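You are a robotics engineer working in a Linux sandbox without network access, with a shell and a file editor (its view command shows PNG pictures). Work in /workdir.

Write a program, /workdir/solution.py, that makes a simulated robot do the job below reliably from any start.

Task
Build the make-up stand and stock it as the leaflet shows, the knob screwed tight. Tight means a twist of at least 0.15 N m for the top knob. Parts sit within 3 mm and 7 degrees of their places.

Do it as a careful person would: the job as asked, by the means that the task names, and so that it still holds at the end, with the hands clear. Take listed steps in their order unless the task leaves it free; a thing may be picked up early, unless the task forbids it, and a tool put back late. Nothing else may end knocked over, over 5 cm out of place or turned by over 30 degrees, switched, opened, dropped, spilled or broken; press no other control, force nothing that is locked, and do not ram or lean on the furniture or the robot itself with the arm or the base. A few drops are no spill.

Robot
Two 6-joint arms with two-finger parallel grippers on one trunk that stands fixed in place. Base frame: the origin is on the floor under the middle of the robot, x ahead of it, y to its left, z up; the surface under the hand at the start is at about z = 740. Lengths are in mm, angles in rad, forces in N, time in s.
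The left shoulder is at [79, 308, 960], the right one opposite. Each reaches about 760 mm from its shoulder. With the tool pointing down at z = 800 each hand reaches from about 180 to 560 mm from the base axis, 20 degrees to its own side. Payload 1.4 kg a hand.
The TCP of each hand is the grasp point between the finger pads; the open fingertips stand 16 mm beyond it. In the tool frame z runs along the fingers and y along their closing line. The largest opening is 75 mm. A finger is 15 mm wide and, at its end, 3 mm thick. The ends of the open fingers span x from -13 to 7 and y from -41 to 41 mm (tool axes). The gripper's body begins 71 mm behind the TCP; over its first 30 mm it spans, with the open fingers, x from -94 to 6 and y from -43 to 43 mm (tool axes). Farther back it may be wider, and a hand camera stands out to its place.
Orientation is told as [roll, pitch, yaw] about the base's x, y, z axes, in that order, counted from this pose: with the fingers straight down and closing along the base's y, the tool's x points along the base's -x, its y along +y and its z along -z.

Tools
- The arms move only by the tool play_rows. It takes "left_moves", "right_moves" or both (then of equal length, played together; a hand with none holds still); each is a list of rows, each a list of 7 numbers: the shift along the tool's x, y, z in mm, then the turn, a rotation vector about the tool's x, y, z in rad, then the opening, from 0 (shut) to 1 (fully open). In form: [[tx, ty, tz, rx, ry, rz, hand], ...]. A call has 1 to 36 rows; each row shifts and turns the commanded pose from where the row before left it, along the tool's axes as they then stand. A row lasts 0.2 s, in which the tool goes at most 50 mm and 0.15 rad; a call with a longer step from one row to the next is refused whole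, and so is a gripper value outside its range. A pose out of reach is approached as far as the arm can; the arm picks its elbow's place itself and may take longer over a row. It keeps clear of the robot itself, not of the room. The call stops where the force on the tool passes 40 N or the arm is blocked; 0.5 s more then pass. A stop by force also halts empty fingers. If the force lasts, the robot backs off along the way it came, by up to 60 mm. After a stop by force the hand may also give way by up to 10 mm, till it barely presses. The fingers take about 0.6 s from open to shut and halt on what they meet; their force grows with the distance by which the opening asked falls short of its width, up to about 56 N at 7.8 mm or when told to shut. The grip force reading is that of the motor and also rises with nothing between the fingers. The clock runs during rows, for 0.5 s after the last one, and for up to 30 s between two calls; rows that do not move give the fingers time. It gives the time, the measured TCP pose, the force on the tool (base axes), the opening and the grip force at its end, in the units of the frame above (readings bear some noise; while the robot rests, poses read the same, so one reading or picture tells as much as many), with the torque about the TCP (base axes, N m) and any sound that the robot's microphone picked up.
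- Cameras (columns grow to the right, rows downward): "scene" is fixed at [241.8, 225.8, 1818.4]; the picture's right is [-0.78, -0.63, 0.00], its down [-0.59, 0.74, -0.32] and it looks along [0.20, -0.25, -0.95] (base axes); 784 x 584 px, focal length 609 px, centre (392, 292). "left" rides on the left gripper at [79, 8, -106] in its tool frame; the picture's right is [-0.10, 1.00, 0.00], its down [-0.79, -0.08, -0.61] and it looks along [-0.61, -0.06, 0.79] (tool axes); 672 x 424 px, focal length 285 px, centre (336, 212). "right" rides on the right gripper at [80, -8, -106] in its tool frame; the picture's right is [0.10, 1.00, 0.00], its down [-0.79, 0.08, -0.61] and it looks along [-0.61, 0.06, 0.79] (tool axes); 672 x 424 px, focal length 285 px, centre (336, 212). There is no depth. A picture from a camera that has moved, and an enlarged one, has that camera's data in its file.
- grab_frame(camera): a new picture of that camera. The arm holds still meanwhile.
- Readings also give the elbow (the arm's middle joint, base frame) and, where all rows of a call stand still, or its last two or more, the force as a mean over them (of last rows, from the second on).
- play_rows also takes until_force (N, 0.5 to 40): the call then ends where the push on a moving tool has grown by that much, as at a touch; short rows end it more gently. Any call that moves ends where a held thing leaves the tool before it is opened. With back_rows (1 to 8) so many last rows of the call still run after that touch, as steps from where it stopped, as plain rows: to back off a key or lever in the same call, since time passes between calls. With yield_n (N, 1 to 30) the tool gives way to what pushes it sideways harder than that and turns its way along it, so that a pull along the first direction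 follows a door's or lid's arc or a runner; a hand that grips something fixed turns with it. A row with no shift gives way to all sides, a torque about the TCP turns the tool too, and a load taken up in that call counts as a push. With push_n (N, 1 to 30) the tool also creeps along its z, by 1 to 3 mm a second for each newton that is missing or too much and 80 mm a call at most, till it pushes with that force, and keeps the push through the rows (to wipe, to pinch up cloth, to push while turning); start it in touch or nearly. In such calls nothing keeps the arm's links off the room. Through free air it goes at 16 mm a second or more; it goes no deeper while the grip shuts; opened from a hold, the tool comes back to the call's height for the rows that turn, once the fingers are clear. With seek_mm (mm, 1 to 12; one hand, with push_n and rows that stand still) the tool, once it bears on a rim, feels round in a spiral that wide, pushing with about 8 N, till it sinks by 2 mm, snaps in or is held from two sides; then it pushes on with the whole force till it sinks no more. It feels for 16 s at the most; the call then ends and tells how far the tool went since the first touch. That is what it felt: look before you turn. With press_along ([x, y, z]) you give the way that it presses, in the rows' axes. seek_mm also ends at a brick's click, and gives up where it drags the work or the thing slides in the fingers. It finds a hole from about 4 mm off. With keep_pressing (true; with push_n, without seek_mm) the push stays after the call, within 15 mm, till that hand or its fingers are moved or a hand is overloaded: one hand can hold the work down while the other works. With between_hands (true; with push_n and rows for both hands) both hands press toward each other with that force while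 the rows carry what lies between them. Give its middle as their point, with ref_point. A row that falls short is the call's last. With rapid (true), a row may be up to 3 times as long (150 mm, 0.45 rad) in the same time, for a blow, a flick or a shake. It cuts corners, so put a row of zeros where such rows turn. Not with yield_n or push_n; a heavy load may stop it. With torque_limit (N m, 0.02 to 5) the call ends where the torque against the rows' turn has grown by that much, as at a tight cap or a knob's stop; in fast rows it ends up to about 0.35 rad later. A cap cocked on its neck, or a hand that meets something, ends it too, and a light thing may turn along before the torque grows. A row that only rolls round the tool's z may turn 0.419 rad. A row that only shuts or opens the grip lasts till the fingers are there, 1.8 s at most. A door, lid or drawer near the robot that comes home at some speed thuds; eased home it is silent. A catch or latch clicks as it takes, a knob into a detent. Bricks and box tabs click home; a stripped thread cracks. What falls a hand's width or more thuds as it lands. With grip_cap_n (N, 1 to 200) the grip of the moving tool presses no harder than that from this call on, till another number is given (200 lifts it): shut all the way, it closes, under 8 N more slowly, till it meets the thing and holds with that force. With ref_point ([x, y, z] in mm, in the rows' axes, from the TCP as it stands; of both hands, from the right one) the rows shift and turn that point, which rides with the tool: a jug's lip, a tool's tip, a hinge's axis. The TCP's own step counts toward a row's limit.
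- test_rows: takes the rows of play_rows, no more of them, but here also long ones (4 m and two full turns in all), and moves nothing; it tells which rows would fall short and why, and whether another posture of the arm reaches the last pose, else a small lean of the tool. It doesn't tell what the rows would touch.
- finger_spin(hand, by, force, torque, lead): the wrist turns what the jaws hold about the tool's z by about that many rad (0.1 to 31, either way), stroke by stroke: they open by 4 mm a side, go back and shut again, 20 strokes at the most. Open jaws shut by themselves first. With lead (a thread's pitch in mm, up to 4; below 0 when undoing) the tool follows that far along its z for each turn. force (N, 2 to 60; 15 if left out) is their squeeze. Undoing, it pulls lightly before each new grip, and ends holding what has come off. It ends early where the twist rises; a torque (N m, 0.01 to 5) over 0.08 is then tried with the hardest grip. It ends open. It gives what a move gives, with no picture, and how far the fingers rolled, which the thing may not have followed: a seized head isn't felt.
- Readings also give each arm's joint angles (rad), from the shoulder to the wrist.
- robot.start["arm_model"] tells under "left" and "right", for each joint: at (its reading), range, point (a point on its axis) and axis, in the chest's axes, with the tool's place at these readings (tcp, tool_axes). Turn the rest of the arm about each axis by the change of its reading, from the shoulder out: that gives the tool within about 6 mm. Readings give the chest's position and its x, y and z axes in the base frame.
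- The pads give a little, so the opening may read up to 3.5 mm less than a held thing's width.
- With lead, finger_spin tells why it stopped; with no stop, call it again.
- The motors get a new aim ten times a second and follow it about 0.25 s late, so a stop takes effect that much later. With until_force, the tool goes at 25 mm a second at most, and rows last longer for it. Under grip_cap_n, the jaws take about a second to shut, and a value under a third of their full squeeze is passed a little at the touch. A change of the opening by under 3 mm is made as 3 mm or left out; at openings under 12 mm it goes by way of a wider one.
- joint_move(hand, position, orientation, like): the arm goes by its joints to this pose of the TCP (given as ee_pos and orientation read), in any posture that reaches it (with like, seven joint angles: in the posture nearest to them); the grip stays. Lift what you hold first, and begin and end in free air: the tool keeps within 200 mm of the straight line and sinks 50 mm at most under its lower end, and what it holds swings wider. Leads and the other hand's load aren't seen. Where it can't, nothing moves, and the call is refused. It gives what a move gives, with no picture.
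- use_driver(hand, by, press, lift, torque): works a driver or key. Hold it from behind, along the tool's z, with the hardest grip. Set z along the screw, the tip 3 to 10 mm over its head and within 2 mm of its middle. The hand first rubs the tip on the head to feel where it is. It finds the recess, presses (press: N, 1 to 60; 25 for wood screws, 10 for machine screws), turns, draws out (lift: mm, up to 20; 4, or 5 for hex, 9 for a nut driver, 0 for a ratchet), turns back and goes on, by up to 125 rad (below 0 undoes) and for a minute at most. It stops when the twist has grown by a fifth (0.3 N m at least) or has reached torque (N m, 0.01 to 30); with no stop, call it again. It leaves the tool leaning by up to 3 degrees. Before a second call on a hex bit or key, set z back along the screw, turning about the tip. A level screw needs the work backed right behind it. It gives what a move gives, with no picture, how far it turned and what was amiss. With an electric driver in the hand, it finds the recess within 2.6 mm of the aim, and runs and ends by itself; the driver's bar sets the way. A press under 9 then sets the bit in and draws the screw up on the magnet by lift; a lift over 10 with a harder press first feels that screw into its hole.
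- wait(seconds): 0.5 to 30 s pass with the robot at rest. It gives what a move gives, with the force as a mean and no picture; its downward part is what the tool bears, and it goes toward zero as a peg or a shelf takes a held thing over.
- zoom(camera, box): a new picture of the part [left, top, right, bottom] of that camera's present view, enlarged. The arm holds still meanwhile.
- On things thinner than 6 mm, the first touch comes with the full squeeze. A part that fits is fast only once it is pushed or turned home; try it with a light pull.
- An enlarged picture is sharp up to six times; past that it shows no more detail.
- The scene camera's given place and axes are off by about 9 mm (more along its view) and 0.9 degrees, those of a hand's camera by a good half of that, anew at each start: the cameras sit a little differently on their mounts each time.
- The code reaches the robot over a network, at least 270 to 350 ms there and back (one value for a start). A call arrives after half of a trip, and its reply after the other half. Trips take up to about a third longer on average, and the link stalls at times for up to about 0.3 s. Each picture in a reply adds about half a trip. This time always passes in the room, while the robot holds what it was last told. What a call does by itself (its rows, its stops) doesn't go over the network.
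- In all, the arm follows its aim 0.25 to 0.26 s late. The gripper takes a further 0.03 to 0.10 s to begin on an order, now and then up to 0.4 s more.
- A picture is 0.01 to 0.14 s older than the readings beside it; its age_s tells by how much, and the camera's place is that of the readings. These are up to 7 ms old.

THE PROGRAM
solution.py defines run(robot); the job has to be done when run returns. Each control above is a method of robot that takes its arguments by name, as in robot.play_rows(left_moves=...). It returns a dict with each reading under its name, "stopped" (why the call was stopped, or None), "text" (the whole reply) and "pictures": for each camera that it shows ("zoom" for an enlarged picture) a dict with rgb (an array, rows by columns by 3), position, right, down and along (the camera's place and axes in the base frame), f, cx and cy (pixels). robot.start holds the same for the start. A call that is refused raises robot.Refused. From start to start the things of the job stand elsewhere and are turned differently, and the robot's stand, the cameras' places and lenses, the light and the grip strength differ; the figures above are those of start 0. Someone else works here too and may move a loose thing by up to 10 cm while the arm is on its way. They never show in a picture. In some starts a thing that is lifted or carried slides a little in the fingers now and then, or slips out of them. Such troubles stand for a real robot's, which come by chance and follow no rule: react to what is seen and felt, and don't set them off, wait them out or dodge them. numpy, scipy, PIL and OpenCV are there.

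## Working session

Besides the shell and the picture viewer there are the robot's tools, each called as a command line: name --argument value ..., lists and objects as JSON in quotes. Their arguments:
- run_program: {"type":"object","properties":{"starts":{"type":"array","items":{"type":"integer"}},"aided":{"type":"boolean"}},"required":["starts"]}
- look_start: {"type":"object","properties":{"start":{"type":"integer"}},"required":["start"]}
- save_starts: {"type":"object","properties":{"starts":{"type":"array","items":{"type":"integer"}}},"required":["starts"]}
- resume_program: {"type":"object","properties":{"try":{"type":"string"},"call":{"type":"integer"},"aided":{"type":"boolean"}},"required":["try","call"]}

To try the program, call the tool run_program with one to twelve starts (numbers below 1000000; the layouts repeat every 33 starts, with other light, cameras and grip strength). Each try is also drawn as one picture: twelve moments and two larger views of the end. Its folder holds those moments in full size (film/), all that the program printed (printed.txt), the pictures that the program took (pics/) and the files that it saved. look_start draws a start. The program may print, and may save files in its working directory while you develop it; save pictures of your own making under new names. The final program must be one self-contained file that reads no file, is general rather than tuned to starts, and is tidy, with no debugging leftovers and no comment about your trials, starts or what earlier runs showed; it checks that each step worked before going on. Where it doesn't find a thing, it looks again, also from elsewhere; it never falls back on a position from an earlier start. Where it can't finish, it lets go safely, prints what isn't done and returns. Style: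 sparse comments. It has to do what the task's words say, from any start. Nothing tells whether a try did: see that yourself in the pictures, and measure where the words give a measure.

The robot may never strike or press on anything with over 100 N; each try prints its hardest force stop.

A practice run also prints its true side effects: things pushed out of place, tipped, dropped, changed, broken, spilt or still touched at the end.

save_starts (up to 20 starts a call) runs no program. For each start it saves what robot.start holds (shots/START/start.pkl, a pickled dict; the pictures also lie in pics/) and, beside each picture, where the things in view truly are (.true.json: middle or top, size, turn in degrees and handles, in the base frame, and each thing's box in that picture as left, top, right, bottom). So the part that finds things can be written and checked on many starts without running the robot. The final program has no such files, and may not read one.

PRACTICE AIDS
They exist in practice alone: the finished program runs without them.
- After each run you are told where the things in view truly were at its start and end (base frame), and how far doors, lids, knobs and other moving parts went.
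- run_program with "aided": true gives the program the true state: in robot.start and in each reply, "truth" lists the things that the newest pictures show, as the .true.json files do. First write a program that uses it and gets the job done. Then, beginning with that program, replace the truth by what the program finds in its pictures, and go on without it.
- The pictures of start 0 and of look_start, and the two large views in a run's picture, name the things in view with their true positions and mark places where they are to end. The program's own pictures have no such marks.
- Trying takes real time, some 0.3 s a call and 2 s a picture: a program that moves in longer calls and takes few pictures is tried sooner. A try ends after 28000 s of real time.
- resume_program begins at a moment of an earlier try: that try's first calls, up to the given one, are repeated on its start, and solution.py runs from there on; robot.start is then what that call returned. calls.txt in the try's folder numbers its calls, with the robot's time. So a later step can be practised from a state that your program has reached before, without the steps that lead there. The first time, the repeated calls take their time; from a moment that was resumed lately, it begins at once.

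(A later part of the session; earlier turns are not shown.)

run_program --starts '[66,68,73,75,77,79,81,83]'

```text
start 66: the program ran to its end; ended at 498 s after 278 calls; force stops 0; side effects: none; picture: runs/042_start66/film.png
truly, at the start (base frame, mm): large tier middle [543.0, 198.0, 750.0], turned 12.0 degrees; small tier middle [520.0, -185.0, 753.0], turned -90.0 degrees; divider panel middle [490.0, 382.0, 786.0], turned -97.0 degrees; night cream jar middle [361.0, 344.0, 759.0], turned -86.0 degrees; nail varnish bottle middle [347.0, 53.0, 774.0], turned 119.0 degrees; navy lipstick middle [416.0, -269.0, 776.0], turned -115.0 degrees; divider panel middle [528.0, 377.0, 786.0], turned -97.0 degrees; night cream jar middle [360.0, -74.0, 759.0], turned 33.0 degrees; nail varnish bottle middle [385.0, -196.0, 774.0], turned 22.0 degrees; navy lipstick middle [524.0, -332.0, 776.0], turned -1.0 degrees; divider panel middle [565.0, 372.0, 786.0], turned -97.0 degrees; night cream jar middle [361.0, 141.0, 759.0], turned -1.0 degrees; nail varnish bottle middle [624.0, -293.0, 774.0], turned 109.0 degrees; navy lipstick middle [396.0, -133.0, 776.0], turned -31.0 degrees; divider panel middle [603.0, 367.0, 786.0], turned -97.0 degrees; night cream jar middle [392.0, 230.0, 759.0], turned 29.0 degrees
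truly, at the end (base frame, mm): large tier middle [473.0, 13.0, 764.0], turned -13.0 degrees; small tier middle [520.0, -185.0, 753.0], turned -90.0 degrees; divider panel middle [490.0, 381.0, 786.0], turned -97.0 degrees; night cream jar middle [361.0, 344.0, 759.0], turned -86.0 degrees; nail varnish bottle middle [347.0, 53.0, 774.0], turned 119.0 degrees; navy lipstick middle [416.0, -269.0, 776.0], turned -115.0 degrees; divider panel middle [520.0, 211.0, 742.0], turned -101.0 degrees; night cream jar middle [360.0, -74.0, 759.0], turned 33.0 degrees; nail varnish bottle middle [385.0, -196.0, 774.0], turned 22.0 degrees; navy lipstick middle [524.0, -332.0, 776.0], turned -1.0 degrees; divider panel middle [565.0, 372.0, 786.0], turned -97.0 degrees; night cream jar middle [361.0, 141.0, 759.0], turned -1.0 degrees; nail varnish bottle middle [624.0, -293.0, 774.0], turned 109.0 degrees; navy lipstick middle [396.0, -133.0, 776.0], turned -31.0 degrees; divider panel middle [603.0, 367.0, 786.0], turned -97.0 degrees; night cream jar middle [393.0, 230.0, 759.0], turned 29.0 degrees
Setback with the panel: practice drop
Setback with the panel: there is no room for the hand
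Setback with the panel: there is no room for the hand
Setback with the panel: there is no room for the hand
Setback with the panel: there is no room for the hand
Setback with the panel: there is no room for the hand
Setback with the panel: there is no room for the hand
Setback with the panel: there is no room for the hand
.py", line 6, in body
    j.build();j.finish()
    ~~~~~~~^^
  File "/workdir/src/job.py", line 682, in build
    raise Trouble(f"{kind}: {trouble}")
arm.Trouble: panel: there is no room for the hand

missing [] seated 1 real 871 278 134

start 68: the program ran to its end; ended at 995 s after 522 calls; force stops 0; side effects: none; picture: runs/042_start68/film.png
truly, at the start (base frame, mm): large tier middle [537.0, 88.0, 750.0], turned -85.0 degrees; small tier middle [520.0, -275.0, 753.0], turned -95.0 degrees; divider panel middle [449.0, 256.0, 786.0], turned -82.0 degrees; night cream jar middle [361.0, 271.0, 759.0], turned 10.0 degrees; nail varnish bottle middle [347.0, -42.0, 774.0], turned 129.0 degrees; navy lipstick middle [637.0, -313.0, 776.0], turned -164.0 degrees; divider panel middle [487.0, 261.0, 786.0], turned -82.0 degrees; night cream jar middle [355.0, 147.0, 759.0], turned -95.0 degrees; nail varnish bottle middle [340.0, -123.0, 774.0], turned 139.0 degrees; navy lipstick middle [672.0, -396.0, 776.0], turned -1.0 degrees; divider panel middle [524.0, 267.0, 786.0], turned -82.0 degrees; night cream jar middle [479.0, 369.0, 759.0], turned -8.0 degrees; nail varnish bottle middle [453.0, -491.0, 774.0], turned -75.0 degrees; navy lipstick middle [358.0, -279.0, 776.0], turned 105.0 degrees; divider panel middle [562.0, 272.0, 786.0], turned -82.0 degrees; night cream jar middle [343.0, 61.0, 759.0], turned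 -155.0 degrees
truly, at the end (base frame, mm): large tier middle [465.0, 50.0, 764.0], turned -92.0 degrees; small tier middle [464.0, 50.0, 847.0], turned -93.0 degrees; divider panel middle [417.0, 51.0, 796.0], turned -2.0 degrees; night cream jar middle [428.0, 90.0, 777.0], turned 85.0 degrees; nail varnish bottle middle [347.0, -42.0, 774.0], turned 129.0 degrees; navy lipstick middle [637.0, -313.0, 776.0], turned -164.0 degrees; divider panel middle [467.0, 98.0, 796.0], turned -92.0 degrees; nail varnish bottle middle [340.0, -125.0, 774.0], turned 140.0 degrees; navy lipstick middle [672.0, -396.0, 776.0], turned -1.0 degrees; night cream jar middle [507.0, 87.0, 777.0], turned 22.0 degrees; nail varnish bottle middle [453.0, -491.0, 774.0], turned -75.0 degrees; navy lipstick middle [358.0, -279.0, 776.0], turned 105.0 degrees; divider panel middle [514.0, 48.0, 796.0], turned -2.0 degrees; nail varnish bottle middle [354.0, -437.0, 774.0], turned -113.0 degrees; navy lipstick middle [514.0, -390.0, 776.0], turned 65.0 degrees; top knob middle [168.0, 47.0, 60.0], turned -148.0 degrees
Setback with the jar: practice drop
Setback with the knob: practice drop
Setback with the knob: it is not to be found
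Setback with the knob: it is not to be found
Setback with the knob: it is not to be found
"solution.py", line 6, in body
    j.build();j.finish()
    ~~~~~~~^^
  File "/workdir/src/job.py", line 682, in build
    raise Trouble(f"{kind}: {trouble}")
arm.Trouble: knob: it is not to be found

missing ['knob'] seated 10 real 1858 522 236

start 73: the program ran to its end; ended at 1543 s after 801 calls; force stops 0; side effects: none; picture: runs/042_start73/film.png
truly, at the start (base frame, mm): large tier middle [542.0, 238.0, 750.0], turned -88.0 degrees; small tier middle [515.0, -128.0, 753.0], turned -77.0 degrees; divider panel middle [463.0, 388.0, 786.0], turned -77.0 degrees; night cream jar middle [352.0, 416.0, 759.0], turned 125.0 degrees; nail varnish bottle middle [356.0, 151.0, 774.0], turned -54.0 degrees; navy lipstick middle [668.0, 35.0, 776.0], turned 129.0 degrees; divider panel middle [500.0, 396.0, 786.0], turned -77.0 degrees; night cream jar middle [377.0, 277.0, 759.0], turned 1.0 degrees; nail varnish bottle middle [403.0, -319.0, 774.0], turned 17.0 degrees; navy lipstick middle [498.0, -300.0, 776.0], turned -36.0 degrees; divider panel middle [537.0, 405.0, 786.0], turned -77.0 degrees; night cream jar middle [477.0, 491.0, 759.0], turned 155.0 degrees; nail varnish bottle middle [701.0, -189.0, 774.0], turned 108.0 degrees; navy lipstick middle [531.0, -255.0, 776.0], turned -4.0 degrees; divider panel middle [574.0, 413.0, 786.0], turned -77.0 degrees; night cream jar middle [350.0, -37.0, 759.0], turned 137.0 degrees
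truly, at the end (base frame, mm): large tier middle [410.0, 25.0, 764.0], turned -19.0 degrees; small tier middle [410.0, 25.0, 847.0], turned -18.0 degrees; divider panel middle [365.0, 40.0, 796.0], turned -19.0 degrees; night cream jar middle [361.0, 0.0, 777.0], turned 93.0 degrees; nail varnish bottle middle [359.0, 41.0, 872.0], turned -96.0 degrees; navy lipstick middle [456.0, 49.0, 874.0], turned 108.0 degrees; divider panel middle [426.0, 71.0, 796.0], turned 71.0 degrees; night cream jar middle [459.0, 49.0, 777.0], turned 27.0 degrees; nail varnish bottle middle [393.0, -26.0, 872.0], turned 65.0 degrees; navy lipstick middle [386.0, 72.0, 874.0], turned -3.0 degrees; divider panel middle [394.0, -22.0, 796.0], turned 70.0 degrees; night cream jar middle [387.0, 75.0, 777.0], turned 67.0 degrees; nail varnish bottle middle [426.0, 76.0, 872.0], turned 169.0 degrees; navy lipstick middle [363.0, 1.0, 874.0], turned 23.0 degrees; divider panel middle [456.0, 10.0, 796.0], turned -19.0 degrees; night cream jar middle [436.0, -25.0, 777.0], turned -143.0 degrees
Setback with the jar: practice drop
Setback with the knob: practice drop
The stand is built and stocked, and its knob is tight.
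missing [] seated 19 real 3033 801 302

start 75: the program ran to its end; ended at 868 s after 415 calls; force stops 0; side effects: none; picture: runs/042_start75/film.png
truly, at the start (base frame, mm): large tier middle [543.0, 208.0, 750.0], turned -66.0 degrees; small tier middle [567.0, -218.0, 753.0], turned 36.0 degrees; divider panel middle [409.0, 379.0, 786.0], turned -68.0 degrees; night cream jar middle [619.0, 397.0, 759.0], turned -11.0 degrees; nail varnish bottle middle [365.0, -14.0, 774.0], turned 2.0 degrees; navy lipstick middle [460.0, -484.0, 776.0], turned 40.0 degrees; divider panel middle [445.0, 393.0, 786.0], turned -68.0 degrees; night cream jar middle [342.0, 355.0, 759.0], turned 34.0 degrees; nail varnish bottle middle [616.0, -15.0, 774.0], turned -11.0 degrees; navy lipstick middle [406.0, -441.0, 776.0], turned 116.0 degrees; divider panel middle [480.0, 407.0, 786.0], turned -68.0 degrees; night cream jar middle [340.0, -86.0, 759.0], turned -98.0 degrees; nail varnish bottle middle [364.0, -218.0, 774.0], turned 155.0 degrees; navy lipstick middle [349.0, -156.0, 776.0], turned 29.0 degrees; divider panel middle [515.0, 421.0, 786.0], turned -68.0 degrees; night cream jar middle [339.0, 79.0, 759.0], turned 88.0 degrees
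truly, at the end (base frame, mm): large tier middle [470.0, 43.0, 764.0], turned -63.0 degrees; small tier middle [470.0, 43.0, 847.0], turned 28.0 degrees; divider panel middle [427.0, 21.0, 796.0], turned 27.0 degrees; nail varnish bottle middle [365.0, -14.0, 774.0], turned 2.0 degrees; navy lipstick middle [460.0, -484.0, 776.0], turned 40.0 degrees; divider panel middle [448.0, 86.0, 796.0], turned -63.0 degrees; night cream jar middle [416.0, 61.0, 777.0], turned -176.0 degrees; nail varnish bottle middle [616.0, -15.0, 774.0], turned -11.0 degrees; navy lipstick middle [406.0, -441.0, 776.0], turned 116.0 degrees; divider panel middle [513.0, 65.0, 796.0], turned 27.0 degrees; night cream jar middle [487.0, 96.0, 777.0], turned -159.0 degrees; nail varnish bottle middle [364.0, -218.0, 774.0], turned 155.0 degrees; navy lipstick middle [349.0, -156.0, 776.0], turned 29.0 degrees; divider panel middle [492.0, 0.0, 796.0], turned 117.0 degrees; nail varnish bottle middle [430.0, -312.0, 774.0], turned -136.0 degrees; navy lipstick middle [687.0, -371.0, 776.0], turned 73.0 degrees
Setback with the knob: practice drop
Setback with the knob: it is out of reach
Setback with the knob: it is out of reach
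Setback with the knob: it is out of reach
le "solution.py", line 6, in body
    j.build();j.finish()
    ~~~~~~~^^
  File "/workdir/src/job.py", line 682, in build
    raise Trouble(f"{kind}: {trouble}")
arm.Trouble: knob: it is out of reach

missing [] seated 10 real 1923 415 178

start 77: the program ran to its end; ended at 1658 s after 838 calls; force stops 0; side effects: none; picture: runs/042_start77/film.png
truly, at the start (base frame, mm): large tier middle [495.0, 145.0, 750.0], turned -85.0 degrees; small tier middle [417.0, -233.0, 753.0], turned -86.0 degrees; divider panel middle [441.0, 304.0, 786.0], turned -76.0 degrees; night cream jar middle [347.0, 159.0, 759.0], turned -161.0 degrees; nail varnish bottle middle [458.0, -368.0, 774.0], turned -69.0 degrees; navy lipstick middle [553.0, -77.0, 776.0], turned -50.0 degrees; divider panel middle [478.0, 313.0, 786.0], turned -76.0 degrees; night cream jar middle [599.0, 9.0, 759.0], turned 8.0 degrees; nail varnish bottle middle [591.0, -195.0, 774.0], turned 33.0 degrees; navy lipstick middle [391.0, -342.0, 776.0], turned 175.0 degrees; divider panel middle [515.0, 323.0, 786.0], turned -76.0 degrees; night cream jar middle [309.0, 417.0, 759.0], turned -121.0 degrees; nail varnish bottle middle [511.0, -512.0, 774.0], turned 53.0 degrees; navy lipstick middle [446.0, -464.0, 776.0], turned 71.0 degrees; divider panel middle [551.0, 332.0, 786.0], turned -76.0 degrees; night cream jar middle [299.0, -77.0, 759.0], turned 137.0 degrees
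truly, at the end (base frame, mm): large tier middle [439.0, -50.0, 764.0], turned -99.0 degrees; small tier middle [438.0, -50.0, 847.0], turned -98.0 degrees; divider panel middle [431.0, -98.0, 796.0], turned -99.0 degrees; night cream jar middle [394.0, -84.0, 777.0], turned 174.0 degrees; nail varnish bottle middle [386.0, -42.0, 872.0], turned -5.0 degrees; navy lipstick middle [471.0, -91.0, 874.0], turned -115.0 degrees; divider panel middle [392.0, -42.0, 796.0], turned 171.0 degrees; night cream jar middle [483.0, -16.0, 777.0], turned -70.0 degrees; nail varnish bottle middle [445.0, 3.0, 872.0], turned 67.0 degrees; navy lipstick middle [397.0, -82.0, 874.0], turned -135.0 degrees; night cream jar middle [405.0, -6.0, 777.0], turned 114.0 degrees; nail varnish bottle middle [491.0, -58.0, 872.0], turned 106.0 degrees; navy lipstick middle [406.0, -8.0, 874.0], turned 126.0 degrees; divider panel middle [446.0, -3.0, 796.0], turned -98.0 degrees; nail varnish bottle middle [430.0, -102.0, 872.0], turned -142.0 degrees; navy lipstick middle [480.0, -18.0, 874.0], turned -115.0 degrees
Setback with the panel: practice drop
Setback with the knob: practice drop
The stand is built and stocked, and its knob is tight.
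missing [] seated 19 real 3134 838 324

start 79: the program ran to its end; ended at 1474 s after 712 calls; force stops 0; side effects: none; picture: runs/042_start79/film.png
truly, at the start (base frame, mm): large tier middle [425.0, 258.0, 750.0], turned 173.0 degrees; small tier middle [390.0, -151.0, 753.0], turned -77.0 degrees; divider panel middle [343.0, 410.0, 786.0], turned -90.0 degrees; night cream jar middle [230.0, 442.0, 759.0], turned -159.0 degrees; nail varnish bottle middle [495.0, 13.0, 774.0], turned -88.0 degrees; navy lipstick middle [514.0, -200.0, 776.0], turned 152.0 degrees; divider panel middle [381.0, 410.0, 786.0], turned -90.0 degrees; night cream jar middle [365.0, 499.0, 759.0], turned 149.0 degrees; nail varnish bottle middle [233.0, -336.0, 774.0], turned 56.0 degrees; navy lipstick middle [522.0, -71.0, 776.0], turned 3.0 degrees; divider panel middle [419.0, 410.0, 786.0], turned -90.0 degrees; night cream jar middle [234.0, -114.0, 759.0], turned -164.0 degrees; nail varnish bottle middle [265.0, -169.0, 774.0], turned 0.0 degrees; navy lipstick middle [521.0, -292.0, 776.0], turned -14.0 degrees; divider panel middle [457.0, 410.0, 786.0], turned -90.0 degrees; night cream jar middle [527.0, 73.0, 759.0], turned -62.0 degrees
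truly, at the end (base frame, mm): large tier middle [401.0, 56.0, 764.0], turned 60.0 degrees; small tier middle [401.0, 56.0, 847.0], turned -30.0 degrees; divider panel middle [360.0, 79.0, 796.0], turned 150.0 degrees; nail varnish bottle middle [427.0, 102.0, 872.0], turned -88.0 degrees; navy lipstick middle [452.0, 69.0, 874.0], turned -157.0 degrees; divider panel middle [442.0, 32.0, 796.0], turned 150.0 degrees; night cream jar middle [416.0, 3.0, 777.0], turned 39.0 degrees; nail varnish bottle middle [374.0, 9.0, 872.0], turned -76.0 degrees; navy lipstick middle [350.0, 42.0, 874.0], turned 104.0 degrees; divider panel middle [377.0, 14.0, 796.0], turned 60.0 degrees; night cream jar middle [348.0, 41.0, 777.0], turned 104.0 degrees; nail varnish bottle middle [355.0, 83.0, 872.0], turned 42.0 degrees; navy lipstick middle [387.0, 107.0, 874.0], turned 55.0 degrees; divider panel middle [425.0, 97.0, 796.0], turned 60.0 degrees; night cream jar middle [386.0, 109.0, 777.0], turned -74.0 degrees; nail varnish bottle middle [447.0, 29.0, 872.0], turned -44.0 degrees
Setback with the knob: practice drop
Setback with the lipstick: practice drop
The stand is built and stocked, and its knob is tight.
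missing [] seated 19 real 2802 712 272

start 81: the program ran to its end; ended at 988 s after 485 calls; force stops 0; side effects: none; picture: runs/042_start81/film.png
truly, at the start (base frame, mm): large tier middle [613.0, 278.0, 750.0], turned -90.0 degrees; small tier middle [679.0, -162.0, 753.0], turned -94.0 degrees; divider panel middle [501.0, 448.0, 786.0], turned -89.0 degrees; night cream jar middle [345.0, 361.0, 759.0], turned -17.0 degrees; nail varnish bottle middle [496.0, -13.0, 774.0], turned -72.0 degrees; navy lipstick middle [382.0, -160.0, 776.0], turned -101.0 degrees; divider panel middle [539.0, 449.0, 786.0], turned -89.0 degrees; night cream jar middle [495.0, 560.0, 759.0], turned -59.0 degrees; nail varnish bottle middle [446.0, 230.0, 774.0], turned 34.0 degrees; navy lipstick middle [526.0, -149.0, 776.0], turned 179.0 degrees; divider panel middle [577.0, 449.0, 786.0], turned -89.0 degrees; night cream jar middle [375.0, 481.0, 759.0], turned -43.0 degrees; nail varnish bottle middle [410.0, -85.0, 774.0], turned -11.0 degrees; navy lipstick middle [655.0, 110.0, 776.0], turned -155.0 degrees; divider panel middle [615.0, 450.0, 786.0], turned -89.0 degrees; night cream jar middle [320.0, 133.0, 759.0], turned -88.0 degrees
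truly, at the end (base frame, mm): large tier middle [441.0, 128.0, 764.0], turned -131.0 degrees; small tier middle [441.0, 128.0, 847.0], turned -43.0 degrees; divider panel middle [473.0, 164.0, 796.0], turned 49.0 degrees; night cream jar middle [385.0, 124.0, 777.0], turned 154.0 degrees; nail varnish bottle middle [496.0, -13.0, 774.0], turned -72.0 degrees; navy lipstick middle [382.0, -160.0, 776.0], turned -101.0 degrees; divider panel middle [410.0, 92.0, 796.0], turned 49.0 degrees; night cream jar middle [437.0, 184.0, 777.0], turned -171.0 degrees; nail varnish bottle middle [446.0, 230.0, 774.0], turned 35.0 degrees; navy lipstick middle [526.0, -149.0, 776.0], turned 179.0 degrees; divider panel middle [405.0, 160.0, 796.0], turned 139.0 degrees; nail varnish bottle middle [410.0, -85.0, 774.0], turned -11.0 degrees; navy lipstick middle [655.0, 110.0, 776.0], turned -155.0 degrees; divider panel middle [477.0, 96.0, 796.0], turned 139.0 degrees; night cream jar middle [445.0, 72.0, 777.0], turned -66.0 degrees; nail varnish bottle middle [397.0, -17.0, 774.0], turned 108.0 degrees
Setback with the jar: stopped in row 6 (left hand): the held thing left the tool
Setback with the small tier: stopped in row 4 (right hand): the held thing left the tool
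Setback with the knob: practice drop
Setback with the knob: it is out of reach
Setback with the knob: it is out of reach
Setback with the knob: it is out of reach
le "solution.py", line 6, in body
    j.build();j.finish()
    ~~~~~~~^^
  File "/workdir/src/job.py", line 682, in build
    raise Trouble(f"{kind}: {trouble}")
arm.Trouble: knob: it is out of reach

missing [] seated 10 real 2066 485 214

start 83: the program ran to its end; ended at 991 s after 461 calls; force stops 0; side effects: none; picture: runs/042_start83/film.png
truly, at the start (base frame, mm): large tier middle [507.0, 124.0, 750.0], turned -177.0 degrees; small tier middle [446.0, -262.0, 753.0], turned 87.0 degrees; divider panel middle [393.0, 310.0, 786.0], turned -90.0 degrees; night cream jar middle [329.0, 292.0, 759.0], turned 119.0 degrees; nail varnish bottle middle [334.0, 103.0, 774.0], turned -29.0 degrees; navy lipstick middle [329.0, -485.0, 776.0], turned -78.0 degrees; divider panel middle [431.0, 310.0, 786.0], turned -90.0 degrees; night cream jar middle [560.0, 283.0, 759.0], turned 81.0 degrees; nail varnish bottle middle [328.0, -234.0, 774.0], turned 144.0 degrees; navy lipstick middle [628.0, -212.0, 776.0], turned -102.0 degrees; divider panel middle [469.0, 310.0, 786.0], turned -90.0 degrees; night cream jar middle [300.0, -127.0, 759.0], turned 143.0 degrees; nail varnish bottle middle [381.0, -405.0, 774.0], turned 136.0 degrees; navy lipstick middle [625.0, -419.0, 776.0], turned -1.0 degrees; divider panel middle [507.0, 310.0, 786.0], turned -90.0 degrees; night cream jar middle [552.0, -27.0, 759.0], turned 149.0 degrees
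truly, at the end (base frame, mm): large tier middle [369.0, -17.0, 764.0], turned 179.0 degrees; small tier middle [368.0, -17.0, 847.0], turned 90.0 degrees; divider panel middle [370.0, 31.0, 796.0], turned 89.0 degrees; nail varnish bottle middle [334.0, 103.0, 774.0], turned -29.0 degrees; navy lipstick middle [329.0, -485.0, 776.0], turned -78.0 degrees; divider panel middle [321.0, -16.0, 796.0], turned -1.0 degrees; night cream jar middle [330.0, 24.0, 777.0], turned 36.0 degrees; nail varnish bottle middle [328.0, -234.0, 774.0], turned 144.0 degrees; navy lipstick middle [628.0, -212.0, 776.0], turned -102.0 degrees; divider panel middle [368.0, -66.0, 796.0], turned 89.0 degrees; night cream jar middle [407.0, -56.0, 777.0], turned 145.0 degrees; nail varnish bottle middle [381.0, -405.0, 774.0], turned 136.0 degrees; navy lipstick middle [625.0, -419.0, 776.0], turned -1.0 degrees; divider panel middle [417.0, -18.0, 796.0], turned 178.0 degrees; night cream jar middle [330.0, -55.0, 777.0], turned 145.0 degrees; nail varnish bottle middle [312.0, -366.0, 774.0], turned -95.0 degrees
Setback with the panel: practice drop
Setback with the jar: stopped in row 7 (left hand): the held thing left the tool
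Setback with the knob: practice drop
Setback with the knob: it is out of reach
Setback with the knob: it is out of reach
Setback with the knob: it is out of reach
le "solution.py", line 6, in body
    j.build();j.finish()
    ~~~~~~~^^
  File "/workdir/src/job.py", line 682, in build
    raise Trouble(f"{kind}: {trouble}")
arm.Trouble: knob: it is out of reach

missing [] seated 10 real 2021 461 210
```

```bash
cd /workdir; for r in 66 68 73 75 77 79 81 83; do echo == $r; awk '/DROP |left the tool/&&/^##/{n=7} /MOVE|TROUBLE|found|DROP |BUG/&&n>0{print substr($0,4,105); n--; if($0~/834|860|838|75[78]/&&$0~/MOVE/)n=n>2?2:n}' runs/042_start$r/log.txt; done; cat tmp/rnd1.txt | wc -l; grep True tmp/rnd1.txt
```

```text
== 66
c67 t141 DROP panel [530.1 344.9 860.5]
c70 t145 TROUBLE practice drop
c82 t167 found panel [543.3 259.4 742.4] 90.00227196746076
c88 t181 MOVE base [498.2  -4.4] left lean 32 score 36 to [485.  30. 740.]
c103 t213 MOVE base [479.3  34.7] left lean 22 score 37 to [485.   5. 740.]
c117 t236 MOVE panel [545.4 297.6] left lean 70 score 13 to [433.9  19.7 758. ]
c126 t254 TROUBLE there is no room for the hand
== 68
c245 t474 DROP jar [398.9  83.3 908.8]
c248 t479 TROUBLE practice drop
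c261 t512 found jar [399.7  74.1 781.7] 10.50753107929779
c267 t526 MOVE jar [402.   75.8] left lean 50 score 25 to [415.1  92.7 758. ]
c288 t570 MOVE jar [343.  148.2] right lean 49 score 28 to [492.2  11.5 757.9]
c308 t614 MOVE jar [331.6  62.2] right lean 49 score 29 to [413.1  14.1 757.9]
c393 t769 DROP knob [ 385.3 -109.3 1071.3]
c396 t773 TROUBLE practice drop
c437 t846 TROUBLE it is not to be found
c473 t912 TROUBLE it is not to be found
c511 t979 TROUBLE it is not to be found
 raise DeadEnd("it is out of reach" if things else "it is not to be found")
.DeadEnd: it is not to be found
== 73
c304 t528 DROP jar [383.  361.  878.7]
c307 t532 TROUBLE practice drop
c319 t554 found jar [382.3 362.  759. ] 0.003057555466984992
c325 t564 MOVE jar [382.3 361.9] left lean 49 score 32 to [449.9  86.9 758.1]
c347 t604 MOVE jar [347.  -39.5] right lean 49 score 33 to [448.6   8.3 758.2]
c370 t646 MOVE base [485.7  41.5] right lean 42 score 31 to [410.  30. 740.]
c477 t847 DROP knob [ 417.3 -219.4  845.8]
c480 t851 TROUBLE practice drop
c492 t872 found knob [ 425.9 -204.1  754.2] 77.31016505290728
c498 t879 MOVE knob [ 419.6 -217.3] right lean 63 score 26 to [403.8  18.6 860.1]
c621 t1225 MOVE varnish [ 691.5 -201.9] right lean 42 score 34 to [422.3  69.1 838.3]
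c643 t1266 MOVE varnish [ 630.2 -173. ] right lean 34 score 36 to [453.9   0.6 838.3]
== 75
c368 t707 DROP knob [ 499.  -235.7  883.1]
c371 t711 TROUBLE practice drop
c383 t730 found knob [ 513.4 -169.4  755. ] 179.99654688433256
c391 t774 TROUBLE it is out of reach
c400 t817 TROUBLE it is out of reach
c409 t859 TROUBLE it is out of reach
 raise DeadEnd("it is out of reach" if things else "it is not to be found")
== 77
c73 t148 DROP panel [487.  313.3 943.4]
c76 t152 TROUBLE practice drop
c107 t205 MOVE panel [510.1 313.8] left lean 34 score 27 to [477.4 -58.9 758. ]
c174 t332 found panel [485.5 310.6 785.7] 0.2677101385241455
c174 t332 MOVE panel [485.3 310.6] left lean 0 score 30 to [509.4 314.1 747.9]
c511 t959 DROP knob [ 373.9 -466.3  847.8]
c514 t962 TROUBLE practice drop
c526 t982 found knob [ 373.2 -467.2  755. ] 0.005555162850444747
c532 t988 MOVE knob [ 373.4 -467.1] right lean 25 score 32 to [428.1 -58.4 860.1]
c660 t1338 MOVE varnish [ 272.3 -433. ] right lean 15 score 37 to [ 417.7 -109.7  838.2]
c680 t1372 MOVE varnish [ 576.3 -206.6] right lean 25 score 37 to [434.2  -5.1 838.1]
== 79
c314 t587 DROP knob [ 474.1 -238.3  859.6]
c317 t592 TROUBLE practice drop
c329 t610 found knob [ 473.9 -239.3  755. ] 0.002839958782206719
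c335 t616 MOVE knob [ 473.9 -239.2] right lean 25 score 32 to [378.4  56.  860.2]
c458 t951 MOVE varnish [ 227.7 -334.7] right lean 0 score 31 to [362.6  16.6 838.7]
c484 t1004 MOVE varnish [ 235.8 -258.4] left lean 34 score 35 to [435.1  36.3 838.5]
c578 t1219 DROP lipstick [486.1  33.9 891.5]
c581 t1224 TROUBLE practice drop
c613 t1295 found lipstick [474.8 -44.2 750.1] 90.00608550757833
c613 t1295 MOVE lipstick [480.3  -8.7] right lean 48 score 26 to [338.   47.9 838.6]
c641 t1352 MOVE lipstick [ 507.6 -191.3] right lean 34 score 36 to [439.8  76.8 838.2]
c663 t1391 MOVE lipstick [ 516.  -283.7] right lean 25 score 36 to [374.6 113.2 838.3]
== 81
c307 t568 TROUBLE stopped in row 6 (left hand): the held thing left the tool; the commanded pose is now t
c319 t582 MOVE base [444.6 117.7] left lean 42 score 31 to [444.6 117.7 739.9]
c336 t622 MOVE jar [300.4 135. ] right lean 49 score 32 to [440.5  70.5 758.2]
c358 t662 MOVE small tier [ 676.  -163.7] right lean 48 score 21 to [590. -70. 740.]
c368 t685 TROUBLE stopped in row 4 (right hand): the held thing left the tool; the commanded pose is now 
c378 t696 MOVE small tier [ 668.  -147.8] right lean 40 score 20 to [590. -70. 740.]
c396 t733 MOVE small tier [590.5 -71. ] right lean 35 score 33 to [436.9 126.8 834. ]
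c429 t791 MOVE knob [ 458.2 -198.7] right lean 34 score 30 to [437.  126.6 860. ]
c438 t809 DROP knob [ 491.8 -117.   856.3]
c441 t813 TROUBLE practice drop
c453 t834 found knob [537.3 -74.5 755. ] 179.99653426606739
c461 t883 TROUBLE it is out of reach
c470 t930 TROUBLE it is out of reach
c479 t977 TROUBLE it is out of reach
 raise DeadEnd("it is out of reach" if things else "it is not to be found")
== 83
c82 t168 DROP panel [418.7 181.1 901.2]
c85 t172 TROUBLE practice drop
c98 t206 found panel [294.4 149.2 774.6] 89.99599819246475
c104 t218 MOVE panel [331.9 154. ] left lean 63 score 26 to [402.1 -56.1 757.9]
c130 t267 MOVE panel [406.9 304.5] left lean 22 score 31 to [451.7  -8.5 757.8]
c159 t324 MOVE base [451.  -56.7] right lean 42 score 31 to [385. -20. 740.]
c274 t547 TROUBLE stopped in row 7 (left hand): the held thing left the tool; the commanded pose is now t
c293 t586 found jar [435.5 212.8 759. ] 0.004336178339061327
c299 t598 MOVE jar [434.7 213.4] left lean 49 score 28 to [420.1  15.2 758. ]
c322 t643 MOVE jar [563.5 -35.3] right lean 42 score 32 to [338.7 -62.1 758.1]
c347 t694 MOVE jar [574.1 274.7] left lean 42 score 33 to [341.2  16.5 758. ]
c413 t816 DROP knob [ 624.9 -290.5  876. ]
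c416 t821 TROUBLE practice drop
c429 t841 found knob [ 559.9 -303.3  755. ] 179.99721036192693
c437 t889 TROUBLE it is out of reach
c446 t935 TROUBLE it is out of reach
c455 t980 TROUBLE it is out of reach
 raise DeadEnd("it is out of reach" if things else "it is not to be found")
89
49 L0 True 35 | 32 S485,5 32 S485,5 28 Rp S485,5 32 | 30 31 33 S460,30 32 | 34 | Rk 32 sw31 | 37 37 37 37 | 34 34 36 ! P[ 749. -220.] 54s
```

```bash
cd /workdir; ls; ls src tmp; wc -l src/*
```

```text
a.png
keep
pics
runs
shots
solution.py
src
src_v1
src_v2
src_v3
src_v4
src_v5
src_v6
src_v7
src_v8
src_v9
start0
tmp
src:
__pycache__
arm.py
dev.py
draw.py
job.py
kin.py
plan.py
rig.py
shapes.py
vis.py
world.py
x1.py

tmp:
a.png
a.txt
a2.txt
b.png
b.txt
b1.py
bases.pkl
body.pkl
build.py
built_v9.py
c1.py
c10.py
c11.py
c2.py
c3.py
c4.py
c5.py
c6.py
c7.py
c8.py
c9.py
d1.py
d2.py
d3.py
e1.py
e2.py
e20.py
e21.py
e22.py
e23.py
e3.py
ed.py
f1.py
fake.py
fk
g1.py
g2.py
g3.py
h1.py
h1a.txt
h1b.txt
h1old.py
h2.py
h3.py
h4.py
i1.py
i2.py
i3.py
i4.py
j1.py
j2.py
j3.py
k1.py
k2.py
k3.py
k4.py
lay.py
lay0.pkl
lay1.pkl
lay10.pkl
lay11.pkl
lay12.pkl
lay13.pkl
lay14.pkl
lay15.pkl
lay16.pkl
lay17.pkl
lay18.pkl
lay19.pkl
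lay2.pkl
lay3.pkl
lay4.pkl
lay5.pkl
lay6.pkl
lay7.pkl
lay8.pkl
lay9.pkl
lc.sh
lg.sh
m.png
m0.png
m1.png
m2.png
m3.png
mont.py
o1.txt
o2.txt
obs006.pkl
pl.py
pr.py
pv.py
pw.py
px.py
py.py
q1.py
q2.py
q3.py
q4.py
q5.py
q6.py
r1.py
r2.py
racks.pkl
rnd1.txt
s1.py
s2.py
s3.py
s4.py
s5.py
shapecal.py
shapes2.py
sim.py
sm.py
sol.py
stub.py
stub_drop.py
      0 src/__pycache__
    104 src/arm.py
     36 src/dev.py
     13 src/draw.py
    691 src/job.py
    145 src/kin.py
    535 src/plan.py
     94 src/rig.py
    216 src/shapes.py
    435 src/vis.py
    533 src/world.py
     35 src/x1.py
   2837 total
```

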